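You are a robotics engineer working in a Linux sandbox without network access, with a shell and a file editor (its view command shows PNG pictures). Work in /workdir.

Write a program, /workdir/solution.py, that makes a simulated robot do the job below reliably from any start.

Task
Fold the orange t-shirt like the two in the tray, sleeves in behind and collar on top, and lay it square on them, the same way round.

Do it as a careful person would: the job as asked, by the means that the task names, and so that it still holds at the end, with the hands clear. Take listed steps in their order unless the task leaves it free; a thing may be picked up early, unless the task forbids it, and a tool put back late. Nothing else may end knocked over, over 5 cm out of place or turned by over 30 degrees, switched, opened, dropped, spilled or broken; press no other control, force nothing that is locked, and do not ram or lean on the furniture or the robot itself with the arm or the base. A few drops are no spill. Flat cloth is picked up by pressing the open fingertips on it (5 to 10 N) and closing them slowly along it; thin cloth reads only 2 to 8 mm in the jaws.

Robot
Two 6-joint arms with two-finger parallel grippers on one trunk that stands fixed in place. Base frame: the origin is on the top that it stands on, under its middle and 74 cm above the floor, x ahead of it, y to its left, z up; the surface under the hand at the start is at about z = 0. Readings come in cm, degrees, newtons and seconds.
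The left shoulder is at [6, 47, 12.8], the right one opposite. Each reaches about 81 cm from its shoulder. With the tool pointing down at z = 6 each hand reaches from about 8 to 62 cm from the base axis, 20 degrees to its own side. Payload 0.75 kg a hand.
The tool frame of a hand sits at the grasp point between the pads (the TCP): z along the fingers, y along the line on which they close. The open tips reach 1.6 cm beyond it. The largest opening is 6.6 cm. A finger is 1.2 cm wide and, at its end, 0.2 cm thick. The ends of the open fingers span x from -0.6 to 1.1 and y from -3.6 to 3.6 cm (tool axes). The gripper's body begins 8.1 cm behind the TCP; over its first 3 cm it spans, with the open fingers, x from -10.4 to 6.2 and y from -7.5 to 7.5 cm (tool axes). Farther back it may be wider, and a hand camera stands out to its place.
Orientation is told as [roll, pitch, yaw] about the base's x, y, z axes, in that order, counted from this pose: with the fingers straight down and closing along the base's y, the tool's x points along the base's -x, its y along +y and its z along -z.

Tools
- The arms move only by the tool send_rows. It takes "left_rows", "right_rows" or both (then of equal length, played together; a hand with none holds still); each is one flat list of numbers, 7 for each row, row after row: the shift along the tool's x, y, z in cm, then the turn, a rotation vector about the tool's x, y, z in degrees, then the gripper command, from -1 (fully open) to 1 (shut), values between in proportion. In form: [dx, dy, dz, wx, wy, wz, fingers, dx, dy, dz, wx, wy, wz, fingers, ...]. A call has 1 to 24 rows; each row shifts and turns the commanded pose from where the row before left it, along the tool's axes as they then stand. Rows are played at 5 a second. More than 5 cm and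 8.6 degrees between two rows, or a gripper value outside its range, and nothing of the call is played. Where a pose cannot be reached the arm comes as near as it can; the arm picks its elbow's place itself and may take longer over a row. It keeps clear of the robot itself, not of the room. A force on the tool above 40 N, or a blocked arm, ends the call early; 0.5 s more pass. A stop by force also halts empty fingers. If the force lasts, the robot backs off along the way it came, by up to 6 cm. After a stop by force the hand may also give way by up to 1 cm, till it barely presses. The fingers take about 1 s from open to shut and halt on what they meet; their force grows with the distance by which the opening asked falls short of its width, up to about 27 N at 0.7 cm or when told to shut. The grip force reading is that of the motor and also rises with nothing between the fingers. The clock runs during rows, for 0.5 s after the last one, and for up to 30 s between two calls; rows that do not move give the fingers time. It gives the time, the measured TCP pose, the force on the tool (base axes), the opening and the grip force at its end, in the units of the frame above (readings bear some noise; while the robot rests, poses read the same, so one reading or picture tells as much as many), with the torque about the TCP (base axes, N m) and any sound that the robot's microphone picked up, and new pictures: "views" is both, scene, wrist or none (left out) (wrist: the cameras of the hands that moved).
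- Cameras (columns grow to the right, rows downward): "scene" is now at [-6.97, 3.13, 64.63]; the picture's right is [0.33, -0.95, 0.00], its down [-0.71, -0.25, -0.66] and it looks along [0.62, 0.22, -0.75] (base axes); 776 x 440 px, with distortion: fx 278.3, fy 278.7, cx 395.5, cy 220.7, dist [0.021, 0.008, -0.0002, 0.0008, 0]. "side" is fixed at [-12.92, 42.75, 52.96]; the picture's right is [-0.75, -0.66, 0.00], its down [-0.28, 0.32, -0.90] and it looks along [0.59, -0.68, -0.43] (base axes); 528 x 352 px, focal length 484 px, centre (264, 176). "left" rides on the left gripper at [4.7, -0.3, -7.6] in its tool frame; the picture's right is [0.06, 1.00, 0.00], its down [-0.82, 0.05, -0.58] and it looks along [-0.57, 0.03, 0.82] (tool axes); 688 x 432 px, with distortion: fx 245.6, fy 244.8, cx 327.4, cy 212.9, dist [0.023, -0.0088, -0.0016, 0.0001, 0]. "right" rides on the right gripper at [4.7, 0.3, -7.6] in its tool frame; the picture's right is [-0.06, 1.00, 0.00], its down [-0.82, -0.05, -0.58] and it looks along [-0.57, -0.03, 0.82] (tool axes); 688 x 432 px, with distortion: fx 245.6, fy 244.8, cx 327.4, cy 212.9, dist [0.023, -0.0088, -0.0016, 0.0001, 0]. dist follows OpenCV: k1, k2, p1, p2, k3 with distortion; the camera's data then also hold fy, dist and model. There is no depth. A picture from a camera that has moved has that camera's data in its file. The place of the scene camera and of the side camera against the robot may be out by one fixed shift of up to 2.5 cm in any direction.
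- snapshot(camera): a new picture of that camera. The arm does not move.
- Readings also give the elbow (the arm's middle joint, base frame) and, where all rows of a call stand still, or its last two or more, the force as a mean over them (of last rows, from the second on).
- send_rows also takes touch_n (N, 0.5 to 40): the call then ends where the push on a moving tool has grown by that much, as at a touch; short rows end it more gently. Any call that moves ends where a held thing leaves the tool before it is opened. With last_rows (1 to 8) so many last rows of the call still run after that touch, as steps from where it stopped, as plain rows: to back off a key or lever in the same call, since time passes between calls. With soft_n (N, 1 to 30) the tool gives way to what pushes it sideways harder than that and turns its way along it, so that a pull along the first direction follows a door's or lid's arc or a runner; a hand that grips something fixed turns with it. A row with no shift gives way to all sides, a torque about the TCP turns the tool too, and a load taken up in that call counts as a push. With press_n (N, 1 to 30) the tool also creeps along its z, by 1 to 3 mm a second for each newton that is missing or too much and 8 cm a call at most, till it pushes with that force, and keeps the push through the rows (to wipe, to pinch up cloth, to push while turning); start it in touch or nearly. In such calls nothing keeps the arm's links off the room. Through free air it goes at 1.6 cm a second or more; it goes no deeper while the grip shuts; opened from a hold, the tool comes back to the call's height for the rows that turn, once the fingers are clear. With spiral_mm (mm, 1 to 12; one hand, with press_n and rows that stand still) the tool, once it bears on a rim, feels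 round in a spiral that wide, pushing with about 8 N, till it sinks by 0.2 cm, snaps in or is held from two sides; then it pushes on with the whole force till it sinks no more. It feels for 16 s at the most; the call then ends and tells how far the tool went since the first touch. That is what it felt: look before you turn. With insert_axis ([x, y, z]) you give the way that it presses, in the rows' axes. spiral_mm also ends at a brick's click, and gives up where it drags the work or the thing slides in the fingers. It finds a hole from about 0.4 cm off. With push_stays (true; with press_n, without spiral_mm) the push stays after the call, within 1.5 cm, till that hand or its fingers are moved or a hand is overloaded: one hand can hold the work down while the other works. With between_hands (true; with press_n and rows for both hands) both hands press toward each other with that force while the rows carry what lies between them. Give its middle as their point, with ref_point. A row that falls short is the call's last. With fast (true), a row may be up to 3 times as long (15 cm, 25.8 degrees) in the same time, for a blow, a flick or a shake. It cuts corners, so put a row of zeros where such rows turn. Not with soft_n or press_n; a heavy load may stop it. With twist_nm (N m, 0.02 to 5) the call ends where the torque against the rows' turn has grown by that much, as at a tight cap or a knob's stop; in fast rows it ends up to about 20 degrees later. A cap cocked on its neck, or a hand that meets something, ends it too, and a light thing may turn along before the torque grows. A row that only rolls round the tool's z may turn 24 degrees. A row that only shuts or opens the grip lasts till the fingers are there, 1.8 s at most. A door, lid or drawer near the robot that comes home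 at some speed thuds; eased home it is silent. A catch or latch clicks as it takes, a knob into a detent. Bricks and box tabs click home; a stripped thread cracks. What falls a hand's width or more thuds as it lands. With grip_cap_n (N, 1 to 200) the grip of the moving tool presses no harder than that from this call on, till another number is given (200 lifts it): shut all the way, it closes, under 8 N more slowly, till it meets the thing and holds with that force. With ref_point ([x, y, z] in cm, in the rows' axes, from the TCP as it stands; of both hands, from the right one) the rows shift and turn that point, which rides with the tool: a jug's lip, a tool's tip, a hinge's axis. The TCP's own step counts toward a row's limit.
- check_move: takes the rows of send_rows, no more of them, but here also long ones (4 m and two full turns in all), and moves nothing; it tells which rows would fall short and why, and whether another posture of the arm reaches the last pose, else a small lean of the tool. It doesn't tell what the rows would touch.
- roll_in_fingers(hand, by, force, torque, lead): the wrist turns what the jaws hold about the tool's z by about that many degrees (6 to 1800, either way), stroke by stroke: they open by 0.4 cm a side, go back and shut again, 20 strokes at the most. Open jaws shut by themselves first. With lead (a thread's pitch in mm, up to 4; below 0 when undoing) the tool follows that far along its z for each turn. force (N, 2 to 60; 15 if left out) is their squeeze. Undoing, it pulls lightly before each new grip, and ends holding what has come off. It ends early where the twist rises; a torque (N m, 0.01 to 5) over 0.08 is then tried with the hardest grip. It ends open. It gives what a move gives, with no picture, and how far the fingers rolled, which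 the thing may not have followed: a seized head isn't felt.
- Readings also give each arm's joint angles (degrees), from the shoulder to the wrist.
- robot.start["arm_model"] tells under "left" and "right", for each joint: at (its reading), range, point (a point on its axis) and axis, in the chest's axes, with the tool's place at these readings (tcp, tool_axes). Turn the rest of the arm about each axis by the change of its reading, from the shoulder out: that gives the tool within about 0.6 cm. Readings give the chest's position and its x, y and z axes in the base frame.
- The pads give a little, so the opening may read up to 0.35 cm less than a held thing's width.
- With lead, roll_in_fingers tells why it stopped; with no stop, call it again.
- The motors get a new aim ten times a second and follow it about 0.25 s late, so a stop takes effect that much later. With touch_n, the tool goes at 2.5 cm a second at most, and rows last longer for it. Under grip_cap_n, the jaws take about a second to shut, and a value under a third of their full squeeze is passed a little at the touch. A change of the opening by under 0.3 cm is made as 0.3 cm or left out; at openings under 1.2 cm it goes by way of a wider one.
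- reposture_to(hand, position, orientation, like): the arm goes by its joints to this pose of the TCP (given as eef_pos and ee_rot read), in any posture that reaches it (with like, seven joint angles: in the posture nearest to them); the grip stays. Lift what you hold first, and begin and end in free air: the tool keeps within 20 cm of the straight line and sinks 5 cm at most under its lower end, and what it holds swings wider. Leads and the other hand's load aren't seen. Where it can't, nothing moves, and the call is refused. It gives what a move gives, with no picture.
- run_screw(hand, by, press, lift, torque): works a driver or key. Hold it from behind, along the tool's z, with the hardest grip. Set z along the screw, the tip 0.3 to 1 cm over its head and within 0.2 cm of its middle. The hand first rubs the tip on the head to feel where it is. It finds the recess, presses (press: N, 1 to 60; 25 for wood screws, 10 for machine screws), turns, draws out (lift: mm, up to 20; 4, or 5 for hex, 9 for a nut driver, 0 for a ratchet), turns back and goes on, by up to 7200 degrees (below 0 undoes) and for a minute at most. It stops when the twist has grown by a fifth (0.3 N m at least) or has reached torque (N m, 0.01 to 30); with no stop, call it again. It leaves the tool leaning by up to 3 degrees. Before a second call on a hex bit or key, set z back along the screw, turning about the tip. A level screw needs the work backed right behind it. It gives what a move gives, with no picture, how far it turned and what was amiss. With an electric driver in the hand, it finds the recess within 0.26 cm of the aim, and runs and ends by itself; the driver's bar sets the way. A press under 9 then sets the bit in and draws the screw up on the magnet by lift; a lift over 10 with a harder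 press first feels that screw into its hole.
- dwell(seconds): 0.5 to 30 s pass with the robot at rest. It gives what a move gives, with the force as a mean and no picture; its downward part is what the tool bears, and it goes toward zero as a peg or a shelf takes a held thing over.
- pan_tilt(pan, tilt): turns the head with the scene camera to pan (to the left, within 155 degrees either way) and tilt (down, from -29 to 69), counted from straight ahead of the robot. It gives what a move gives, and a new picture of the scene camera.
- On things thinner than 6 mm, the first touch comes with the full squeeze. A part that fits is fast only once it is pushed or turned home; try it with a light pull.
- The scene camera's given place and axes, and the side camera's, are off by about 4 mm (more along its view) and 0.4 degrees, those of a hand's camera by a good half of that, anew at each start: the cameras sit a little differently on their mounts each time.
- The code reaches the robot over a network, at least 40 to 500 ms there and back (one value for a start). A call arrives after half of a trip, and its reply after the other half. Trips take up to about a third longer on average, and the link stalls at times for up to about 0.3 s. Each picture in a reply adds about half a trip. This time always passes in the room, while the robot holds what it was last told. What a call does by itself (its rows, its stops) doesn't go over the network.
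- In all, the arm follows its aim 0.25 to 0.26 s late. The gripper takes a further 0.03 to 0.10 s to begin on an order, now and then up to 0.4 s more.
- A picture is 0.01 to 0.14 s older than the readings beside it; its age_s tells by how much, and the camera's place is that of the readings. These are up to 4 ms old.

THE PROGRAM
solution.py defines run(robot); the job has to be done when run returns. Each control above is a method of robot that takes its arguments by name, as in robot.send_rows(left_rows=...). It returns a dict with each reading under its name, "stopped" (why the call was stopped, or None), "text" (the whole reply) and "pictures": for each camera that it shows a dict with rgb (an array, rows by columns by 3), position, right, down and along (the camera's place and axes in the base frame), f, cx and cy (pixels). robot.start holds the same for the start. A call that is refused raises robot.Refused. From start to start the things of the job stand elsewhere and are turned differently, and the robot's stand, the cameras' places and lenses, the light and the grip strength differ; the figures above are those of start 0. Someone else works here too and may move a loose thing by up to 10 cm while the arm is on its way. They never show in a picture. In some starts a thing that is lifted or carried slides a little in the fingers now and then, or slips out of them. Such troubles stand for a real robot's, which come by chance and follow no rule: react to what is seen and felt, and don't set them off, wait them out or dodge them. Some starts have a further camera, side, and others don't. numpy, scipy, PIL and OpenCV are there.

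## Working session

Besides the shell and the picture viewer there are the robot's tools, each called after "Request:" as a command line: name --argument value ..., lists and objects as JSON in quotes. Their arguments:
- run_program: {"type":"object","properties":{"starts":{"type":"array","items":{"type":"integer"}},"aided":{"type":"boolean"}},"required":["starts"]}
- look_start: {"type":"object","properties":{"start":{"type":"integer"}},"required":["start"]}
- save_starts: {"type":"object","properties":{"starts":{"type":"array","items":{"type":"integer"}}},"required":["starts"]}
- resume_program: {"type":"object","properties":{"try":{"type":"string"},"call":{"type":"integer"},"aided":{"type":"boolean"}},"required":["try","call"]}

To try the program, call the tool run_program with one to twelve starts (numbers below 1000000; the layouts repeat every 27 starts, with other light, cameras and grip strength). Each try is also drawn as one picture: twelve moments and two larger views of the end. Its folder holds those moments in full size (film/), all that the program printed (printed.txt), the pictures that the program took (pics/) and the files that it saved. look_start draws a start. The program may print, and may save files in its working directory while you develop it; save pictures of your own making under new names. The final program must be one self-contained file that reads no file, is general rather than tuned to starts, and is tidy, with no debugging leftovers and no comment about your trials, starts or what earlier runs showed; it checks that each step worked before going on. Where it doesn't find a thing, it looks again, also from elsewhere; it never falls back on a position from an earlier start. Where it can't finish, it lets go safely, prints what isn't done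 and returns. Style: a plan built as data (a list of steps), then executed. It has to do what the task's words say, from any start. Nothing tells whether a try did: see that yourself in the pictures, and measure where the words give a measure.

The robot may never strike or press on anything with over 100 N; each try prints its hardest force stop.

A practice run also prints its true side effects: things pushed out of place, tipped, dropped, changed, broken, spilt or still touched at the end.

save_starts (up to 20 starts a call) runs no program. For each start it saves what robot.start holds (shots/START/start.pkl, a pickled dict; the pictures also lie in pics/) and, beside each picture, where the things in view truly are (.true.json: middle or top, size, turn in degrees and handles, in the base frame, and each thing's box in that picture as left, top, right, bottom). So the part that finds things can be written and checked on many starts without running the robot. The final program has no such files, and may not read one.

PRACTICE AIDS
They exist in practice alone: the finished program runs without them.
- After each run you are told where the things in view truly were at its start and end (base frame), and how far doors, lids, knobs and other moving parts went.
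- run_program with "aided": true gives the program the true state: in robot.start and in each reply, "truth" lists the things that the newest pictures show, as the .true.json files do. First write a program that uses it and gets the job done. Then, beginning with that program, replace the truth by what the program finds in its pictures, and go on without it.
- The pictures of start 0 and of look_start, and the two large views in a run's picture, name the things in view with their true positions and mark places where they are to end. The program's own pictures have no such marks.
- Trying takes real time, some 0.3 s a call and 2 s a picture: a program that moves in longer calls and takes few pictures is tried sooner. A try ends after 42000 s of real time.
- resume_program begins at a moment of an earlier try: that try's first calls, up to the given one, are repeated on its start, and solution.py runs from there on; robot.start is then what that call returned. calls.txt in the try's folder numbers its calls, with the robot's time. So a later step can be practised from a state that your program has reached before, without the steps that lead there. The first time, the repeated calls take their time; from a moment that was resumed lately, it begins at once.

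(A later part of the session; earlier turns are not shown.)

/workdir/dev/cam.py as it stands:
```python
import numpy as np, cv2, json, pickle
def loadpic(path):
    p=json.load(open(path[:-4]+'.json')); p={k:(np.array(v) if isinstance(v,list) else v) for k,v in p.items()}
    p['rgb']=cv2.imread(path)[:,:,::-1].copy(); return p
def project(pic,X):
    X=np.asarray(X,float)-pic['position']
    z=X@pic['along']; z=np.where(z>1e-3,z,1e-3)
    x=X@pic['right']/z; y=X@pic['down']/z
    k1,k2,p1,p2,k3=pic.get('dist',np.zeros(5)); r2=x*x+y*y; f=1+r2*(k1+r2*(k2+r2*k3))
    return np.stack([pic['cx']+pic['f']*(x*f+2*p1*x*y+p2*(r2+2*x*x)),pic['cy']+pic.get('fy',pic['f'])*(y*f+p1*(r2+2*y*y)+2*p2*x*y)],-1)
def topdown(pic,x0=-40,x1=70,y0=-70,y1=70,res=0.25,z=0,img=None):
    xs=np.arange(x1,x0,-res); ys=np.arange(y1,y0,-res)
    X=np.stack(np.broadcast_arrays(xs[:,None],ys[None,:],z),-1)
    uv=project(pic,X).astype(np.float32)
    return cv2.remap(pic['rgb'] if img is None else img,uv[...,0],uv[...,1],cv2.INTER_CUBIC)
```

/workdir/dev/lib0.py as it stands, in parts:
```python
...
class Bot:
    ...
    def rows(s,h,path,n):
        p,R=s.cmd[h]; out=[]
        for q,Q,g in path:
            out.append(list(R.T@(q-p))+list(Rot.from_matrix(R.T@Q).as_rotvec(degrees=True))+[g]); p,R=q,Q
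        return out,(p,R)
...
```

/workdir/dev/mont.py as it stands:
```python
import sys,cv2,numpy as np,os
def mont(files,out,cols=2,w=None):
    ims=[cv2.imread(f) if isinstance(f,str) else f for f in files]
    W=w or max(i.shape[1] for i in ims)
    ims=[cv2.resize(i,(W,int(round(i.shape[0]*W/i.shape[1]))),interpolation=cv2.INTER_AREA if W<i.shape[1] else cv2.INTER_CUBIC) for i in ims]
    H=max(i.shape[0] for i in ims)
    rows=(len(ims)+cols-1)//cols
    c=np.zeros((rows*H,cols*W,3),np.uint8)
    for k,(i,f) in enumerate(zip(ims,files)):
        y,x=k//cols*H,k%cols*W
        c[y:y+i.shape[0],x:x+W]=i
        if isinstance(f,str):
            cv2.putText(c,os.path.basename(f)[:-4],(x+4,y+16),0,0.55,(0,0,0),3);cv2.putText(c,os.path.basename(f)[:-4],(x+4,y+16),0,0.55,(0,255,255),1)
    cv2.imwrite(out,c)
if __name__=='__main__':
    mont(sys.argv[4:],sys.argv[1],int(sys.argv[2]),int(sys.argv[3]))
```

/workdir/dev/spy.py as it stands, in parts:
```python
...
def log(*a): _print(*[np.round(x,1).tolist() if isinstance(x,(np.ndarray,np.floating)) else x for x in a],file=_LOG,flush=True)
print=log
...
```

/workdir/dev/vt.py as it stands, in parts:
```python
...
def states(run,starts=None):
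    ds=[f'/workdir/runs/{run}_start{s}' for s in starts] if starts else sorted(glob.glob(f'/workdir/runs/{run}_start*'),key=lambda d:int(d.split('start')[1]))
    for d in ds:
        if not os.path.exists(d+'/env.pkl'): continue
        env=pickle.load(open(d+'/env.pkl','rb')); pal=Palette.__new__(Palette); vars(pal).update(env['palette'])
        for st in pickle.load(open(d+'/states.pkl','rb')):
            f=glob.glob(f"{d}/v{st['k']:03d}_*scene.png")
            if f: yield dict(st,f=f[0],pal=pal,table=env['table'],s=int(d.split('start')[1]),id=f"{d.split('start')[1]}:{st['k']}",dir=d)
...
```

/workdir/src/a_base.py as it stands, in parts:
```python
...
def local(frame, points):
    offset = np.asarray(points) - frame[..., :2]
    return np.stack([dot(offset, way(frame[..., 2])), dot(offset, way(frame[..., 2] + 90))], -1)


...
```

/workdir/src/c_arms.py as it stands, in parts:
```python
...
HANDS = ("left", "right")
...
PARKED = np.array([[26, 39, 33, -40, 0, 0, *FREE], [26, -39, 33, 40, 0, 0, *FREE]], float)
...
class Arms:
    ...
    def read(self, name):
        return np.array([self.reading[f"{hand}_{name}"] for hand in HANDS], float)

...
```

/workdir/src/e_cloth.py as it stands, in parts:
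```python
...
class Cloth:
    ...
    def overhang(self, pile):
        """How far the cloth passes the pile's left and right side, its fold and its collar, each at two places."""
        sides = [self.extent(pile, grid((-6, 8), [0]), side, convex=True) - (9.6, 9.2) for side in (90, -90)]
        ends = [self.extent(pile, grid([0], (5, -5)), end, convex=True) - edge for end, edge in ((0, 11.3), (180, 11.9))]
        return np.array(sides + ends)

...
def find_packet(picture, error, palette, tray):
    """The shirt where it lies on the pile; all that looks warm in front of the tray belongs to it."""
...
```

```bash
cd /workdir && cat dev/vt.py dev/ed.py dev/hauls.py dev/sum.py; cat tmp/dry.py; ls runs | tail -14
```

```text
import sys,glob,json,pickle,os,time
sys.path.insert(0,'/workdir/dev')
from cam import loadpic
from mont import mont
for f in sorted(glob.glob('/workdir/src/[a-y]_*.py')): exec(compile(open(f).read(),f,'exec'))
Z3=np.zeros(6)
class Canvas:
    def __init__(s,img,x0=2,x1=60,y0=-40,y1=30,ppc=6,title=''):
        s.x1,s.y1,s.ppc=x1,y1,ppc
        X,Y=np.meshgrid(np.arange(x1,x0,-1/ppc),np.arange(y1,y0,-1/ppc),indexing='ij'); s.P=np.stack([X,Y],-1)
        s.im=np.ascontiguousarray(np.stack([sample(img[...,k],s.P) for k in (2,1,0)],-1).clip(0,255).astype(np.uint8)); s.n=0; s.text(title)
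    def px(s,p): p=np.asarray(p); return np.stack([(s.y1-p[...,1])*s.ppc,(s.x1-p[...,0])*s.ppc],-1).round().astype(np.int32)
    def mask(s,m,c=(255,0,0)):
        cs,_=cv2.findContours((sample(m,s.P)>0.5).astype(np.uint8),cv2.RETR_LIST,cv2.CHAIN_APPROX_NONE); cv2.drawContours(s.im,cs,-1,c,1); return s
    def poly(s,p,c=(0,0,0)): cv2.polylines(s.im,[s.px(p)],True,c,1,cv2.LINE_AA); return s
    def dots(s,p,c=(0,0,0),r=3):
        for q in np.reshape(p,(-1,2)): cv2.circle(s.im,tuple(map(int,s.px(q))),r,c,-1)
        return s
    def text(s,t):
        s.n+=1; cv2.putText(s.im,t,(3,13*s.n),0,0.42,(0,0,0),3); cv2.putText(s.im,t,(3,13*s.n),0,0.42,(0,255,255),1); return s
def name(f): return os.path.basename(os.path.dirname(f)).replace('_start','/')+' '+os.path.basename(f)[1:-10]
def states(run,starts=None):
    ds=[f'/workdir/runs/{run}_start{s}' for s in starts] if starts else sorted(glob.glob(f'/workdir/runs/{run}_start*'),key=lambda d:int(d.split('start')[1]))
    for d in ds:
        if not os.path.exists(d+'/env.pkl'): continue
        env=pickle.load(open(d+'/env.pkl','rb')); pal=Palette.__new__(Palette); vars(pal).update(env['palette'])
        for st in pickle.load(open(d+'/states.pkl','rb')):
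            f=glob.glob(f"{d}/v{st['k']:03d}_*scene.png")
            if f: yield dict(st,f=f[0],pal=pal,table=env['table'],s=int(d.split('start')[1]),id=f"{d.split('start')[1]}:{st['k']}",dir=d)
def truedots(c,st):
    t=st['truth'].get('orange t-shirt')
    if t and 'own_corners' in t: k=np.array(t['own_corners'])[:,:2]; c.dots(k[:2],(255,0,0),2).dots(k[2:],(0,130,0),2).dots(t['neck'][:2],(0,0,0),2)
    return c
def edit(p,*pairs):
    p='/workdir/'+p; s=open(p).read()
    for x in pairs:
        if len(x)==2: assert x[0] in s,x[0]; s=s.replace(x[0],x[1])
        else: a=s.index(x[0]); b=s.index(x[1],a+1) if x[1] else len(s); s=s[:a]+x[2]+s[b:]
    open(p,'w').write(s)
exec(open('/workdir/dev/vt.py').read())
np.set_printoptions(precision=1,suppress=True,sign=' ',floatmode='fixed',linewidth=200)
def tips(r):
    return np.array([np.array(r[h+'_eef_pos'])-1.6*Rotation.from_euler('xyz',r[h+'_ee_rot'],degrees=True).as_matrix()[:,2] for h in HANDS])
fr=lambda t,n:np.r_[t[n]['centre'][:2],t[n]['yaw']-90]
def rel(t):
    T=fr(t,'ironing tray'); return np.array([np.r_[local(T,fr(t,n)[:2]),wrap(fr(t,n)[2]-T[2])] for n in ('folded green t-shirt','folded blue t-shirt')])
for st in states(sys.argv[1]):
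    if st['act'] in('draw_tray','return_tray','make_room'):
        rec=[x for x in pickle.load(open(st['dir']+'/rec.pkl','rb')) if st['k0']<x[0]<=st['k'] and 'shut' in x[1]]
        if rec:
            tp=tips(rec[0][2]); h=tp[:,2].argmin(); T=fr(prev['truth'],'ironing tray'); T2=fr(st['truth'],'ironing tray')
            print(f"{st['id']:7s}",st['act'][:4],'P' if st.get('on_pile') else ' ',h,'grip',local(T,tp[h,:2]),'before',rel(prev['truth'])[0,:2],'green d',(rel(st['truth'])-rel(prev['truth']))[0],'blue d',(rel(st['truth'])-rel(prev['truth']))[1,:2],'seen err',local(T2,st['tray'][:2]),'home',T2-st['home'] if st['act']=='return_tray' else '')
    prev=st
# usage: sum.py RUN : one line for each start
exec(open('/workdir/dev/vt.py').read())
import re,collections
L=dict(search='',open_out='o',spread='s',fold_half='H',draw_tray='t',fold_sides='Z',return_tray='r',make_room='m',smooth='p',square_up='q',unfold='u')
for d in sorted(glob.glob(f'/workdir/runs/{sys.argv[1]}_start*'),key=lambda d:int(d.split('start')[1])):
    S=pickle.load(open(d+'/states.pkl','rb')); t=open(d+'/log.txt').read()
    sb=collections.Counter(re.sub(r'Setback while trying to (\w+ \w+ \w+).*?: ',r'\1: ',l)[:100] for l in t.split('\n') if l.startswith('Setback') or 'Error' in l)
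    print(d.split('start')[1],''.join(L.get(s['act'],'?') for s in S),round(S[-1]['t']),t.strip().split('\n')[-1][:22],dict(sb) or '')
    for s in S:
        if s.get('on_pile') and s['act'] in ('fold_sides','smooth','square_up') and s['truth']:
            o,g=s['truth']['orange t-shirt'],s['truth']['folded green t-shirt']; P=np.r_[g['centre'][:2],g['yaw']-90]; e=local(P,s['edge'])
            print('     ',s['k'],s['laid'],'c',local(P,o['centre'][:2]).round(1),'neck',local(P,o['neck'][:2]).round(1),'top',o['top_z'],'edge',e.min(0).round(1),e.max(0).round(1))
import sys; sys.path.insert(0,'/workdir/dev')
exec(open('solution.py').read())
from fake import Fake
measure=lambda *a:None
from cam import loadpic
seq=['runs/023_start19/v008_cal_scene.png','runs/010_start19/v016_diag_scene.png','runs/010_start19/v016_diag_scene.png','runs/011_start19/v022_flat_scene.png','runs/015_start19/v009_half_scene.png','runs/015_start19/v015_tray_scene.png','runs/020_start19/v015_end_scene.png']
class F(Fake):
    def out(s,cam=None):
        r=Fake.out(s,cam); r['pictures']={'scene':s.pic}; r['left_gripper_width']=r['right_gripper_width']=.3; r['left_wrist_force']=r['right_wrist_force']=[0,0,20]; return r
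f=F(19,lambda s:None); job=Job(f)
def do(act,k):
    t=time.time(); t0=f.t; 
    try: act(job)
    except Setback as e: log('setback',e)
    t1=time.time(); f.pic=loadpic(seq[k]); job.look(); t2=time.time()
    log(act.__name__,f'cpu {t1-t:.1f}+{t2-t1:.1f} sim {f.t-t0:.0f}',[int(bool(s.holds(job))) for s in PLAN],f'{time.time()-t2:.1f}',job.tray)
do(Job.search,0); do(Job.open_out,1); do(Job.open_out,3); do(Job.spread,3); log("flaws",np.array(DEBUG)); job.all_spreads=20; do(Job.fold_half,4); do(Job.draw_tray,5); do(Job.fold_sides,6); do(Job.return_tray,0); do(Job.make_room,0); do(Job.let_go,0)
job.openings=3; do(Job.open_out,6); do(Job.open_out,0)
032_start75
032_start76
033_start57
033_start58
033_start59
033_start62
033_start66
033_start67
033_start68
033_start70
033_start73
033_start78
033_start79
033_start80
```

```bash
cd /workdir && cat > tmp/t1.py <<'E'
exec(open('/workdir/dev/vt.py').read())
np.set_printoptions(precision=1,suppress=True,sign=' ',floatmode='fixed',linewidth=200)
for st in states('033'):
    if st['act']=='fold_sides' and st.get('on_pile'):
        o,g=st['truth']['orange t-shirt'],st['truth']['folded green t-shirt']
        if st['s']==68: print(o,g,st['truth'].keys(),sep='\n')
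        print(st['id'],{k:v for k,v in o.items() if k in('size','yaw','top_z')},g['yaw'])
E
python3 tmp/t1.py; cat dev/packets.py dev/insp.py
```

```text
58:96 {'top_z': 8.0} 151.0
62:72 {'top_z': 7.7} 168.0
{'name': 'orange t-shirt', 'centre': [27.9, 22.5, 5.7], 'corners': [[39.4, 28.5, 6.1], [24.5, 34.3, 5.3], [16.3, 14.8, 5.1], [31.3, 10.1, 5.8]], 'top_z': 7.6, 'own_corners': [[25.8, 12.2, 4.7], [25.0, 14.9, 4.7], [29.4, 20.4, 5.0], [23.7, 22.7, 5.8]], 'lies_open': 0.27, 'neck': [23.4, 12.9, 5.9]}
{'name': 'folded green t-shirt', 'centre': [27.2, 21.7, 3.5], 'size': [18.9, 22.9, 2.1], 'yaw': 159.0, 'tilt': 0, 'foot_top_z': [2.5, 4.6]}
dict_keys(['orange t-shirt', 'folded green t-shirt', 'folded blue t-shirt', 'ironing tray'])
68:80 {'top_z': 7.6} 159.0
70:80 {'top_z': 8.9} 1.0
73:80 {'top_z': 7.4} 8.0
78:80 {'top_z': 7.7} 160.0
79:80 {'top_z': 8.0} 5.0
80:84 {'top_z': 8.2} -160.0
# usage: packets.py RUN [starts]: the packets in the pile's true frame
exec(open('/workdir/dev/vt.py').read())
ims=[]
def framed(pic,err,P,z,half=(17,16),ppc=9):
    V,U=np.meshgrid(np.arange(-half[0],half[0],1/ppc),np.arange(-half[1],half[1],1/ppc),indexing='ij')
    px=project(pic,np.dstack([at(P,V,U),np.full(V.shape,z)]),err).astype(np.float32)
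    im=np.ascontiguousarray(cv2.remap(np.asarray(pic['rgb']),px[...,0],px[...,1],cv2.INTER_CUBIC)[...,::-1])
    f=lambda l:((np.asarray(l)[...,::-1]+half[::-1])*ppc).round().astype(np.int32)
    return im,f
def txt(im,t,n=1): cv2.putText(im,t,(3,13*n),0,0.42,(0,0,0),3); cv2.putText(im,t,(3,13*n),0,0.42,(0,255,255),1)
if __name__=='__main__':
  for st in states(sys.argv[1],sys.argv[2:]):
    if not st.get('on_pile') or st['act']=='open_out': continue
    t=st['truth']; g=t.get('folded green t-shirt')
    P=np.r_[g['centre'][:2],g['yaw']-90] if g else np.r_[at(st['tray'],*st['pile_in_tray'][:2]),st['tray'][2]+st['pile_in_tray'][2]]
    im,f=framed(loadpic(st['f']),st['error'],P,5.9)
    cv2.polylines(im,[f(box(-11.45,11.45,9.45))],True,(255,255,255),1); cv2.polylines(im,[f(local(P,st['edge']))],True,(255,0,0),1)
    B=np.r_[at(st['tray'],*st['pile_in_tray'][:2]),st['tray'][2]+st['pile_in_tray'][2]]
    txt(im,f"{st['id']} {st['act']} {st['laid']}"); 
    if g:
        o=t['orange t-shirt']; cv2.circle(im,tuple(map(int,f(local(P,o['neck'][:2])))),3,(0,0,0),-1)
        txt(im,f"pile err {local(P,B[:2]).round(1)} {wrap(B[2]-P[2]):.0f}",2)
        if 'corners' in o: cv2.polylines(im,[f(local(P,np.array(o['corners'])[:,:2]))],True,(0,0,0),1)
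    ims.append(im)
  mont(ims,'/workdir/tmp/m.png',6); print(len(ims))
# usage: insp.py RUN [starts]: halved state, packet from above, and the two wrist views
exec(open('/workdir/dev/vt.py').read())
from packets import framed,txt
ims=[]; prev=None
for st in states(sys.argv[1],sys.argv[2:]):
    if st['act']=='fold_sides' and st.get('on_pile'):
        t=st['truth']; g=t.get('folded green t-shirt')
        P=np.r_[g['centre'][:2],g['yaw']-90] if g else np.r_[at(st['tray'],*st['pile_in_tray'][:2]),st['tray'][2]+st['pile_in_tray'][2]]
        F=prev['halved'][0]; im,f=framed(loadpic(prev['f']),st['error'],np.r_[at(F,11),F[2]],0.7,(19,25),5.5); txt(im,st['id']); ims.append(cv2.resize(im,(276,210)))
        im,f=framed(loadpic(st['f']),st['error'],P,6.2,(15,14),7); cv2.polylines(im,[f(box(-11.45,11.45,9.45))],True,(255,255,255),1)
        if g and 'corners' in t['orange t-shirt']: cv2.polylines(im,[f(local(P,np.array(t['orange t-shirt']['corners'])[:,:2]))],True,(0,0,0),1); txt(im,f"top {t['orange t-shirt']['top_z']} {st['laid']}")
        row=[ims.pop(),im]
        for h in HANDS:
            fs=[x for x in glob.glob(f"{st['dir']}/v*_{h}.png") if st['k0']<int(os.path.basename(x)[1:4])<=st['k']+3]
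            if fs:
                p=loadpic(fs[0]); c=project(p,np.r_[P[:2],5],np.zeros(6)); row.append(cv2.getRectSubPix(np.ascontiguousarray(p['rgb'][...,::-1]),(460,210),(float(c[0]),float(c[1])+25)))
            else: row.append(np.zeros((210,460,3),np.uint8))
        ims.append(np.hstack(row))
    prev=st
mont(ims,'/workdir/tmp/m.png',1)
```

```bash
cd /workdir && cat > tmp/t2.py <<'E'
exec(open('/workdir/dev/vt.py').read())
import re,collections
np.set_printoptions(precision=1,suppress=True,sign=' ',floatmode='fixed',linewidth=200)
G=collections.defaultdict(list)
for st in states('033'):
    if st['act']=='fold_sides' and st.get('on_pile'):
        g=st['truth']['folded green t-shirt']; P=np.r_[g['centre'][:2],g['yaw']-90]
        L=open(st['dir']+'/log.txt').read().split('\n'); rows={}
        for i,l in enumerate(L):
            m=re.match(r'M ([A-D]) (-?\d) (-?\d) (\[.*\])',l)
            if m:
                k=int(L[i-1].split()[0]); collar,side=int(m[2]),int(m[3]); far=int(side!=collar)
                f=glob.glob(f"{st['dir']}/v{k:03d}_*scene.png")[0]
                c=find_packet(loadpic(f),st['error'],st['pal'],st['tray']); ov=c.overhang(P)
                rows[m[1]]=np.r_[ov[far],ov[2,far],ov[3,far]]
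                print(st['id'],m[1],rows[m[1]],np.array(eval(m[4]))[[0,1,6,4]])
        c=find_packet(loadpic(st['f']),st['error'],st['pal'],st['tray']); ov=c.overhang(P)
        fin=np.r_[ov[far],ov[2,far],ov[3,far]]
        print(st['id'],'=',fin,'held',np.r_[ov[1-far],ov[2,1-far],ov[3,1-far]],'cam',local(P,np.array(loadpic(st['f'])['position'][:2]))*(1,1-2*far))
        for k,v in rows.items(): G[k].append(v-np.mean(list(rows.values()),0))
        G['fin-last'].append(fin-list(rows.values())[-1])
for k,v in sorted(G.items()): print(k,np.mean(v,0),np.std(v,0))
E
python3 tmp/t2.py
```

```text
58:96 C [-0.3 -2.2 -0.6 -1.7] [-8.7 -4.3 10.6 -8.0]
58:96 D [-0.6 -2.9 -0.6  0.1] [-8.6 -4.5 10.3 -9.4]
58:96 A [-0.3 -1.9  0.2  0.1] [ -8.2  -5.4  10.0 -10.0]
58:96 B [ 0.2 -2.9 -1.3 -0.2] [-9.7 -4.3 10.0 -9.2]
58:96 = [ 1.4 -1.9 -1.1  0.1] held [-0.1 -0.2  1.4 -0.4] cam [-38.1  24.4]
62:72 C [ 0.7  0.1  3.9 -1.4] [-9.2 -8.1 11.9 -7.7]
62:72 D [ 0.2 -0.4  1.9 -0.7] [ -8.4  -7.2  11.2 -10.5]
62:72 A [ 0.2  0.6  2.2 -0.7] [-8.3 -8.5 10.6 -9.8]
62:72 B [ 0.9  1.6  1.4 -0.4] [ -8.2  -9.5  10.1 -10.9]
62:72 = [ 2.4  2.3 -0.1 -0.2] held [-0.8 -0.4  0.9 -0.9] cam [-30.0  36.2]
68:80 A [ 0.2 -0.4  1.7 -1.4] [-7.6 -7.0 11.0 -9.5]
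68:80 B [-0.8 -0.9  0.7 -0.9] [ -7.2  -7.6   8.3 -10.6]
68:80 C [ 0.2 -0.4  0.4 -0.4] [ -8.0  -7.4   9.3 -11.0]
68:80 D [-0.6 -1.4  1.2 -0.9] [ -7.3  -6.0  10.7 -10.4]
68:80 = [ 0.2 -0.9  0.2 -0.4] held [-0.3  0.6  1.2 -1.2] cam [-32.9  25.1]
70:80 C [-0.6 -0.4 -0.3 -2.4] [-6.7 -7.8  8.1 -9.9]
70:80 D [-1.6 -0.7  0.4 -2.7] [-7.3 -7.1  9.1 -9.5]
70:80 A [-1.6  0.3  0.9 -2.4] [-6.6 -7.9  9.9 -9.3]
70:80 B [-1.8  0.3  1.2 -3.4] [-7.0 -6.1 11.1 -8.9]
70:80 = [-1.6  0.1  1.7 -3.2] held [ 0.7  0.8  2.2 -2.4] cam [ 25.7 -38.0]
73:80 B [-1.8 -0.4  2.7 -2.2] [-7.5 -7.3 12.5 -8.6]
73:80 C [-1.6 -0.7  2.9 -2.9] [-8.1 -7.7 13.0 -7.3]
73:80 D [-2.1 -0.9  3.2 -2.9] [-7.3 -7.2 13.8 -7.6]
73:80 A [-1.1  0.1  3.4 -2.7] [-8.4 -8.8 13.8 -7.3]
73:80 = [-1.3  0.1  3.2 -2.9] held [ 0.9  1.8  4.2 -1.7] cam [ 21.5 -41.9]
78:80 C [ 0.4 -1.7  0.9 -1.2] [-8.3 -5.9 10.8 -9.6]
78:80 D [-0.6  0.1  2.4 -0.9] [ -6.9  -7.7  11.9 -10.0]
78:80 A [-1.1 -0.7  1.7 -1.7] [-7.2 -7.6 11.0 -8.9]
78:80 B [-0.6 -0.4  1.7 -1.7] [-7.4 -7.7 10.6 -9.2]
78:80 = [ 0.4  0.3  0.4 -0.7] held [ 0.2  0.3  0.7 -0.9] cam [-34.8  32.1]
79:80 D [-1.3 -0.7 -0.8 -1.2] [ -7.8  -7.1   9.4 -10.3]
79:80 A [-1.1  0.3 -0.6 -1.7] [-8.3 -7.0  9.8 -9.5]
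79:80 B [-1.1  0.6 -0.3 -1.7] [-8.2 -7.3 10.6 -9.4]
79:80 C [-1.1  0.3 -0.6 -1.9] [-8.3 -7.4 10.0 -9.2]
79:80 = [-1.1  0.1 -0.1 -1.9] held [ 2.9  1.8  1.2 -1.7] cam [ 22.0 -36.9]
80:84 A [-1.8 -1.4 -1.1 -0.4] [ -6.8  -6.5   9.9 -11.0]
80:84 B [-1.3 -0.7 -0.8 -0.2] [ -6.2  -7.6   9.3 -11.2]
80:84 C [-0.6  0.1 -0.3 -1.2] [ -6.3  -7.7  10.0 -10.6]
80:84 D [ 0.2 -0.7 -0.6 -0.7] [-8.7 -7.4 10.3 -9.5]
80:84 = [ 0.7  0.8  0.4 -0.9] held [ 0.7 -0.2  0.9 -0.7] cam [ 31.4  19.8]
A [-0.1  0.2  0.2  0.0] [ 0.5  0.4  0.4  0.3]
B [-0.1  0.2 -0.2  0.1] [ 0.4  0.4  0.5  0.4]
C [ 0.3 -0.0 -0.0 -0.2] [ 0.3  0.5  0.7  0.5]
D [-0.1 -0.4  0.0  0.2] [ 0.4  0.5  0.3  0.3]
fin-last [ 0.6  0.5 -0.2  0.2] [ 0.6  0.6  0.9  0.4]
```

```bash
cd /workdir && python3 dev/hauls.py 033 | cut -c1-130; python3 dev/hauls.py 032 | cut -c1-170; grep -n -B6 -A6 '!!' runs/033_start57/log.txt | cut -c1-200 | head -70
```

```text
54:35   draw   0 grip [14.6 -0.1] before [-0.7  0.4] green d [ 0.1  0.0  0.0] blue d [-0.2 -0.6] seen err [ 0.0 -0.1] home 
54:65   retu P 0 grip [14.8 -0.2] before [-0.7  0.4] green d [ 0.1 -0.0  0.0] blue d [ 0.3  0.8] seen err [-0.1 -0.2] home [-0.0  0.3 -2.2]
55:40   draw   0 grip [14.7 -0.0] before [-0.7  0.4] green d [-0.0  0.1  0.0] blue d [ 0.2  0.9] seen err [-0.1  0.1] home 
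56:35   draw   0 grip [  0.0 -11.6] before [-0.7  0.5] green d [ 0.1 -0.1  0.0] blue d [ 0.5 -0.8] seen err [ 0.2  0.1] home 
56:65   retu P 0 grip [14.9 -0.1] before [-0.6  0.4] green d [-0.1  0.0  0.0] blue d [-0.5  0.2] seen err [-0.2  0.1] home [ 0.1 -1.8  6.9]
60:35   draw   0 grip [ 14.7   0.0] before [-0.8  0.5] green d [ 0.1 -0.1  0.0] blue d [ 0.4 -0.6] seen err [ 0.1  0.2] home 
60:66   retu P 0 grip [ 14.7   0.1] before [-0.7  0.4] green d [ 0.1  0.1  1.0] blue d [-0.5  0.8] seen err [-0.2 -0.0] home [-0.1 -1.0  3.1]
61:61   draw   0 grip [ 15.1   0.3] before [-0.7  0.4] green d [ 0.1  0.0  0.0] blue d [ 0.1  0.4] seen err [ 0.0 -0.0] home 
61:94   retu P 0 grip [ 14.9   0.1] before [-0.6  0.4] green d [ 0.0 -0.0 -1.0] blue d [-0.0 -0.3] seen err [ 0.1  0.2] home [-0.0 -1.4  1.5]
63:35   draw   0 grip [  0.3 -11.6] before [-0.6  0.5] green d [-0.0 -0.0  0.0] blue d [-0.1 -0.1] seen err [-0.1  0.4] home 
63:70   retu P 0 grip [ 15.0   0.1] before [-0.8 -0.3] green d [ 0.0 -0.2  1.0] blue d [ 0.1 -0.5] seen err [ 0.3 -0.1] home [-0.2 -0.2 -1.1]
64:50   draw   0 grip [ 14.8   0.2] before [-0.6  0.4] green d [ 0.0 -0.0 -1.0] blue d [-0.3 -0.7] seen err [-0.2  0.0] home 
64:69   retu P 0 grip [14.8 -0.3] before [-0.6  0.4] green d [ 0.0  0.0  0.0] blue d [ 0.0  0.0] seen err [-0.2 -0.1] home [ -7.1  -4.9 -64.6]
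64:76   retu P 0 grip [14.8 -0.2] before [-0.6  0.4] green d [ 0.1 -0.0  0.0] blue d [ 0.6  1.0] seen err [-0.1 -0.1] home [ -4.2  -3.1 -46.6]
64:83   retu P 0 grip [ 15.0   0.0] before [-0.6  0.4] green d [-0.1  0.0  0.0] blue d [-0.1 -0.4] seen err [ 0.1 -0.0] home [ 0.8 -0.2 -1.6]
65:37   draw   0 grip [ -0.2 -11.4] before [-0.7  0.4] green d [-0.2 -0.0  1.0] blue d [ 0.4 -0.1] seen err [ 0.0  0.0] home 
65:63   retu P 0 grip [ 14.9   0.1] before [-0.9  0.4] green d [-0.0  0.1  0.0] blue d [-0.6 -0.2] seen err [-0.2 -0.1] home [ 0.1 -0.6  2.5]
72:35   draw   0 grip [ -0.0 -11.2] before [-0.7  0.5] green d [-0.0 -0.0  0.0] blue d [ 0.0 -0.1] seen err [-0.1 -0.1] home 
75:35   draw   0 grip [ 14.8   0.1] before [-0.7  0.5] green d [-0.0 -0.0 -1.0] blue d [ 0.4 -0.9] seen err [ 0.1  0.1] home 
76:44   draw   0 grip [ -0.2 -11.5] before [-0.7  0.4] green d [ 0.1  0.1  0.0] blue d [ 0.7  0.2] seen err [ 0.1  0.1] home 
76:74   retu P 0 grip [14.8 -0.0] before [-0.7  0.5] green d [-0.0  0.0  0.0] blue d [-0.7 -0.2] seen err [-0.5  0.0] home [ 0.1 -0.1  0.1]
10-7 slide_tray.release t=14.9 |r 19.7,11.9,0.6 F2 w2.38
11-8 slide_tray.release t=16.4 |r 19.4,11.8,6.1 F-5 w2.38
12-9 attempt.look t=19.8
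13-   area 267 frame None hem None flat None halved None tray [6.7, 19.2, -30.1] laid False flaws 
14->>> open_out
15-10 hang_by_two.pinch t=24.9 cpu=0.8 |l 8.1,-13.8,2.7 F3 w4.0 |r 5.6,-31.7,3.5 F5 w3.98
16:11 hang_by_two.pinch t=26.1 |l 8.0,-14.1,0.6 F18 w4.01 |r 5.6,-31.8,0.7 F6 w3.98 !! None right hand out of reach, approached as far as the arm can: row 1 (row 1: the arm would meet the robot's body
17:12 hang_by_two.pinch t=27.2 |l 7.9,-14.2,0.6 F16 w4.0 |r 5.5,-31.8,0.5 F7 w3.98 !! None right hand out of reach, approached as far as the arm can: row 1 (row 1: the arm would meet the robot's body;
18:13 hang_by_two.pinch t=28.3 |l 7.8,-14.4,0.6 F23 w3.96 |r 5.5,-31.9,0.5 F6 w3.98 !! None right hand out of reach, approached as far as the arm can: row 1 (row 1: the arm would meet the robot's body
19:14 hang_by_two.pinch t=29.3 |l 7.7,-14.5,0.6 F28 w3.92 |r 5.5,-31.9,0.5 F6 w3.98 !! None right hand out of reach, approached as far as the arm can: row 1 (row 1: the arm would meet the robot's body
20:15 hang_by_two.pinch t=30.4 |l 7.7,-14.5,0.6 F27 w3.92 |r 5.5,-31.9,0.5 F6 w3.98 !! None right hand out of reach, approached as far as the arm can: row 1 (row 1: the arm would meet the robot's body
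21:16 hang_by_two.pinch t=31.4 |l 7.7,-14.5,0.6 F23 w3.89 |r 5.5,-31.9,0.5 F7 w3.98 !! None right hand out of reach, approached as far as the arm can: row 1 (row 1: the arm would meet the robot's body
22-17 pinch.shut t=34.2 |l 7.4,-14.6,0.6 F24 w0.27 |r 5.5,-32.0,0.4 F5 w0.5
23-18 open_out.hang_by_two t=38.3 |l 4.6,-8.5,44.5 F-1 w0.25 |r 24.5,-24.1,49.6 F-15 w0.49
24-19 open_out.hang_by_two t=43.2 |l 30.5,20.9,0.2 F17 w0.25 |r 51.3,2.1,1.0 F5 w0.49
25-20 hang_by_two.release t=45.5 |l 29.8,20.2,0.6 F11 w2.75 |r 51.7,2.5,1.4 F8 w2.9
26-21 hang_by_two.release t=47.3 |l 32.7,23.7,6.9 F-4 w2.95 |r 53.3,4.4,6.2 F-2 w2.99
27-22 attempt.look t=50.8
--
66-53 fold_half.pinch t=149.4 cpu=1.2 |l 45.4,12.7,0.4 F8 w4.0 |r 19.6,10.9,2.1 F2 w3.96
67-54 fold_half.pinch t=150.7 |l 46.3,12.5,0.3 F19 w4.0 |r 19.9,11.4,0.4 F5 w3.94
68-55 fold_half.pinch t=151.7 |l 46.3,12.5,0.3 F20 w4.0 |r 20.0,11.5,0.4 F9 w3.94
69-56 pinch.shut t=157.5 |l 46.5,12.3,0.3 F19 w0.31 |r 20.1,11.7,0.4 F9 w0.41
70-57 attempt.fold_half t=162.0 |l 31.3,-23.3,20.2 F-3 w0.31 |r 10.2,-35.5,25.8 F4 w0.4
71-58 attempt.fold_half t=165.4 |l 20.3,-1.8,0.6 F16 w0.34 |r -1.7,-15.6,1.4 F1 w0.38
72:59 fold_half.release t=167.6 |l 20.6,-2.1,1.0 F3 w2.11 |r -1.7,-15.5,1.4 F1 w2.18 !! None left hand out of reach, approached as far as the arm can: row 1 (row 1: the arm can't take that pose from t
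73-60 fold_half.release t=169.1 |l 18.3,2.4,5.7 F-5 w2.21 |r -3.3,-13.2,8.8 F-5 w2.18
74-61 attempt.look t=172.9 |l 25.1,40.7,29.9 F-6 w2.21
75-   area 753 frame [21.6, -24.9, 123.5] hem None flat None halved 22.3 tray [1.7, 19.0, -34.8] laid False flaws [31.5, -34.0, 0.0, 10.0, 0.2, -0.7]
76->>> draw_tray
77-62 draw_tray.slide_tray t=177.0 |l 13.5,12.2,1.6 F20 w2.52
78:63 draw_tray.slide_tray t=178.8 |l 14.3,10.8,1.6 F-1 w2.63 !! stopped in row 1 (left hand): the force on the tool passed its limit at 60 N (the readings are from after the stop); the commanded pose
79-Setback while trying to draw the tray within reach of both hands: stopped in row 1 (left hand): the force on the tool passed its limit at 60 N (the readings are from after the stop); the commanded 
80-64 let_go.release t=180.3 |l 14.3,10.7,1.7 F0 w2.61
81-65 let_go.release t=181.7 |l 14.3,10.8,9.5 F-5 w2.61
82-66 attempt.look t=184.8
83-   area 753 frame [21.9, -24.8, 124.7] hem None flat None halved 22.3 tray [3.5, 18.9, -41.3] laid False flaws [31.5, -34.0, 0.0, 10.1, 0.1, -0.7]
84->>> draw_trayTraceback (most recent call last):
  File "/workdir/dev/hauls.py", line 12, in <module>
    tp=tips(rec[0][2]); h=tp[:,2].argmin(); T=fr(prev['truth'],'ironing tray'); T2=fr(st['truth'],'ironing tray')
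                                              ~~^^^^^^^^^^^^^^^^^^^^^^^^^^^^^^
  File "/workdir/dev/hauls.py", line 5, in <lambda>
    fr=lambda t,n:np.r_[t[n]['centre'][:2],t[n]['yaw']-90]
                        ~^^^
KeyError: 'ironing tray'
```

```bash
cd /workdir && grep -h '!!' runs/03[23]_start*/log.txt | sed 's/.*!! //' | sed 's/[0-9.]\+/N/g' | sort | uniq -c | sort -rn | cut -c1-700 | head -12; grep -h 'attempt.look t=.*|' runs/03[23]_start*/log.txt | wc -l; grep -c 'attempt.look t=.*|' runs/03[23]_start*/log.txt | grep -v ':0'
cat > tmp/t3.py <<'E'
exec(open('/workdir/dev/vt.py').read())
np.set_printoptions(precision=1,suppress=True,sign=' ',floatmode='fixed',linewidth=200)
def tips(r):
    return np.array([np.array(r[h+'_eef_pos'])-1.6*Rotation.from_euler('xyz',r[h+'_ee_rot'],degrees=True).as_matrix()[:,2] for h in HANDS])
for d in sys.argv[1:]:
    print(d)
    for k,tag,r in pickle.load(open(f'runs/{d}/rec.pkl','rb')):
        if 'look' in tag: print(k,(tips(r)-PARKED[:,:3]).ravel(),np.r_[r['left_ee_rot'],r['right_ee_rot']])
        elif r.get('stopped') or 'short by' in r['text']: print(k,'   !!',(r.get('stopped') or [l for l in r['text'].split('\n') if 'short by' in l][0])[:40])
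E
python3 tmp/t3.py 033_start57 033_start68 033_start67 033_start58 | head -90
```

```text
     18 None right hand out of reach, approached as far as the arm can: row N (row N: the arm would meet the robot's body; short by N cm and N degrees)
     10 stopped in row N (left hand): the force on the tool passed its limit at N N (the readings are from after the stop); the commanded pose is now the measured one 
      5 None right hand out of reach, approached as far as the arm can: row N (row N: the arm is stretched; short by N cm and N degrees)
      3 None left hand out of reach, approached as far as the arm can: row N (row N: the arm would meet the robot's body; short by N cm and N degrees)
      2 stopped in row N (right hand): the arm was blocked (arm near the robot's body); the commanded pose is now the measured one right hand out of reach, approached as far as the arm can: row N (row N: the arm would meet the robot's body; short by N cm and N degrees)
      1 stopped in row N (right hand): the force on the tool passed its limit at N N (the readings are from after the stop) (hand on the robot's body); the commanded pose is now the measured one 
      1 stopped in row N (left hand): the held thing left the tool; the commanded pose is now the measured one 
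      1 None left hand out of reach, approached as far as the arm can: row N (row N: the arm can't take that pose from this posture; short by N cm and N degrees)
1
runs/033_start57/log.txt:1
033_start57
1 [ 0.2 -0.1 -0.5  0.3  0.3 -0.1] [  0.0   0.9 -39.4   0.0   0.1  39.6]
2 [ 0.1 -0.2 -0.4  0.3  0.3 -0.1] [  0.0   1.0 -39.8   0.0   0.1  39.7]
9 [ 0.1 -0.1 -0.4  0.0  0.4 -0.5] [  0.1   1.0 -39.8   0.7   0.9  40.3]
11    !! right hand out of reach, approached as f
12    !! right hand out of reach, approached as f
13    !! right hand out of reach, approached as f
14    !! right hand out of reach, approached as f
15    !! right hand out of reach, approached as f
16    !! right hand out of reach, approached as f
22 [-0.1 -1.8 -1.7  0.3  0.3 -0.9] [  1.0   4.4 -41.8   0.1   1.4  40.9]
30 [-0.1 -1.7 -1.6  0.2  0.2 -0.4] [  1.1   4.4 -41.8  -0.5   0.8  40.6]
39 [-0.6 -1.4 -1.1 -0.3  0.3 -0.5] [  1.7   3.2 -42.1  -0.3   0.3  40.8]
40 [-0.5 -1.3 -1.1 -0.3  0.2 -0.4] [  1.7   3.2 -41.8  -0.2   0.3  40.5]
41 [-0.5 -1.3 -1.1 -0.3  0.2 -0.4] [  1.7   3.2 -41.8  -0.2   0.3  40.5]
42 [-0.5 -1.3 -1.1 -0.3  0.2 -0.4] [  1.7   3.2 -41.8  -0.2   0.3  40.5]
51 [-0.6 -1.4 -1.2 -0.0  0.4 -0.9] [  2.2   3.5 -42.3   0.4   1.9  40.6]
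52 [-0.5 -1.4 -1.1  0.0  0.2 -0.9] [  2.2   3.4 -42.2   0.4   1.9  40.4]
59    !! left hand out of reach, approached as fa
61 [-0.9  1.7 -3.1 -0.3  0.1 -0.7] [ -0.4   0.4 -40.0   0.7   0.1  40.2]
63    !! stopped in row 1 (left hand): the force 
66 [-0.1 -0.0 -0.5 -0.1 -0.0 -0.1] [ -1.1  -0.3 -40.4   0.3   0.0  40.1]
73 [-0.1  0.2 -0.4 -0.1 -0.1 -0.1] [ -1.1  -0.4 -39.4   0.0   0.1  40.1]
033_start68
1 [ 0.4  0.0 -0.5  0.3 -0.1 -0.5] [ -0.4  -0.5 -40.0   0.4   0.5  39.9]
2 [ 0.4  0.2 -0.5  0.2 -0.1 -0.5] [ -0.5  -0.5 -39.9   0.5   0.6  39.9]
10 [-0.3  0.3 -0.1 -0.4  0.0  0.1] [  0.0  -1.1 -40.3   0.0  -0.5  40.4]
18 [-0.5  0.5  0.1 -0.0  0.1 -0.1] [  0.0  -1.0 -40.3   0.1  -0.6  40.4]
26 [-0.1  0.4 -0.6 -0.5 -0.5  0.1] [ -0.1  -0.9 -40.4  -0.3  -0.6  40.4]
34 [ 0.2  0.4 -0.5 -0.6 -0.3 -0.4] [ -0.1   0.1 -40.2  -0.1  -0.7  40.2]
41 [ 0.3  0.2 -0.7 -0.5 -0.4 -0.3] [ -1.2   0.3 -39.6   0.0  -0.7  40.0]
80 [-0.2  0.4  0.2 -0.2 -0.1 -0.3] [ -0.5  -1.0 -40.1   0.3  -0.9  40.3]
033_start67
1 [ 0.5 -0.1 -0.2  0.1  0.0 -0.5] [ -0.6  -0.2 -40.1   0.4   0.4  39.9]
2 [ 0.5  0.0 -0.2  0.1 -0.1 -0.4] [ -0.7  -0.2 -40.0   0.4   0.4  39.8]
10 [ 0.2  0.0 -0.4  0.2  0.1 -0.5] [ -0.8   0.2 -40.1   0.9   0.6  40.7]
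18 [ 0.1  0.0 -0.5  0.1  0.1 -0.6] [ -0.9   0.3 -40.0   0.7   0.4  40.6]
24 [ 0.1  0.0 -0.5  0.2  0.2 -0.5] [ -0.8   0.3 -40.3   0.8   0.6  40.5]
32 [ 0.1  0.2 -0.5 -0.0  0.1 -0.5] [ -0.8   0.5 -40.1   1.0   0.3  40.5]
38    !! right hand out of reach, approached as f
40    !! right hand out of reach, approached as f
43 [ 0.3 -0.1 -1.0 -0.1 -0.2 -0.1] [ -1.5   1.5 -40.0   0.0   0.1  39.9]
50    !! right hand out of reach, approached as f
52    !! stopped in row 3 (right hand): the force
55 [ 0.2  0.2 -0.5 -0.2  0.2 -0.5] [ -1.4   0.3 -40.4   0.3   0.9  40.7]
56    !! stopped in row 15 (right hand): the arm 
59 [ 0.0  1.0 -0.3 -0.2 -0.0  0.2] [ -3.1  -1.5 -40.3  -0.5  -0.8  40.2]
61    !! right hand out of reach, approached as f
64 [ 0.5 -0.5 -0.8 -0.3 -0.1 -0.6] [ -0.9   1.4 -40.7   0.3   0.4  40.4]
65    !! right hand out of reach, approached as f
66    !! right hand out of reach, approached as f
69 [ 0.1 -0.4 -1.0 -0.0 -0.2 -0.4] [ -0.9   1.6 -40.3   0.4   0.3  40.1]
70    !! right hand out of reach, approached as f
71    !! right hand out of reach, approached as f
74 [ 0.1  0.1 -1.0 -0.0 -0.1 -0.3] [ -1.3   1.2 -39.9   0.4   0.2  39.6]
75    !! right hand out of reach, approached as f
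76    !! right hand out of reach, approached as f
79 [ 0.4 -0.2 -0.6  0.0 -0.1 -0.4] [ -1.3   0.9 -40.3   0.4   0.5  40.0]
80    !! right hand out of reach, approached as f
81    !! right hand out of reach, approached as f
84 [ 0.2 -0.3 -1.2  0.1 -0.2 -0.4] [ -1.0   1.6 -40.2   0.5   0.5  39.6]
033_start58
1 [ 0.1 -0.2 -0.2  0.6  0.1 -0.4] [ -0.4  -0.3 -39.9   0.5  -0.2  39.9]
2 [ 0.1 -0.1 -0.2  0.6 -0.1 -0.4] [ -0.5  -0.2 -39.9   0.6   0.0  39.9]
11 [-0.5  0.3 -0.2 -0.3 -0.2 -0.0] [ -0.1  -0.7 -40.5   0.1  -0.8  40.2]
19 [-0.7  0.3 -0.0 -0.1  0.1  0.3] [  0.0  -1.1 -40.4   0.0  -0.8  40.1]
28 [-0.7  0.2 -0.2 -0.4  0.1 -0.2] [  0.0  -1.0 -40.3   0.0  -0.6  40.4]
36 [-0.1  0.1 -0.3 -0.5 -0.0 -0.0] [ -0.4   0.0 -40.2   0.2  -0.9  40.1]
40    !! stopped in row 6 (left hand): the force 
43 [ 0.6 -0.5 -0.5 -0.1  0.0  0.0] [ -0.3   1.4 -38.1  -0.2  -0.5  40.2]
47    !! stopped in row 6 (left hand): the force 
50 [ 0.3 -0.5 -0.3 -0.0 -0.1 -0.1] [ -0.4   1.5 -38.1   0.0   0.0  40.0]
57 [ 0.5 -0.6 -0.6  0.0 -0.1 -0.1] [ -0.2   1.2 -38.5   0.1   0.0  39.9]
96 [-0.1 -0.5 -0.0 -0.3  0.1 -0.2] [  0.1  -0.4 -39.0   0.0  -0.5  40.1]
```

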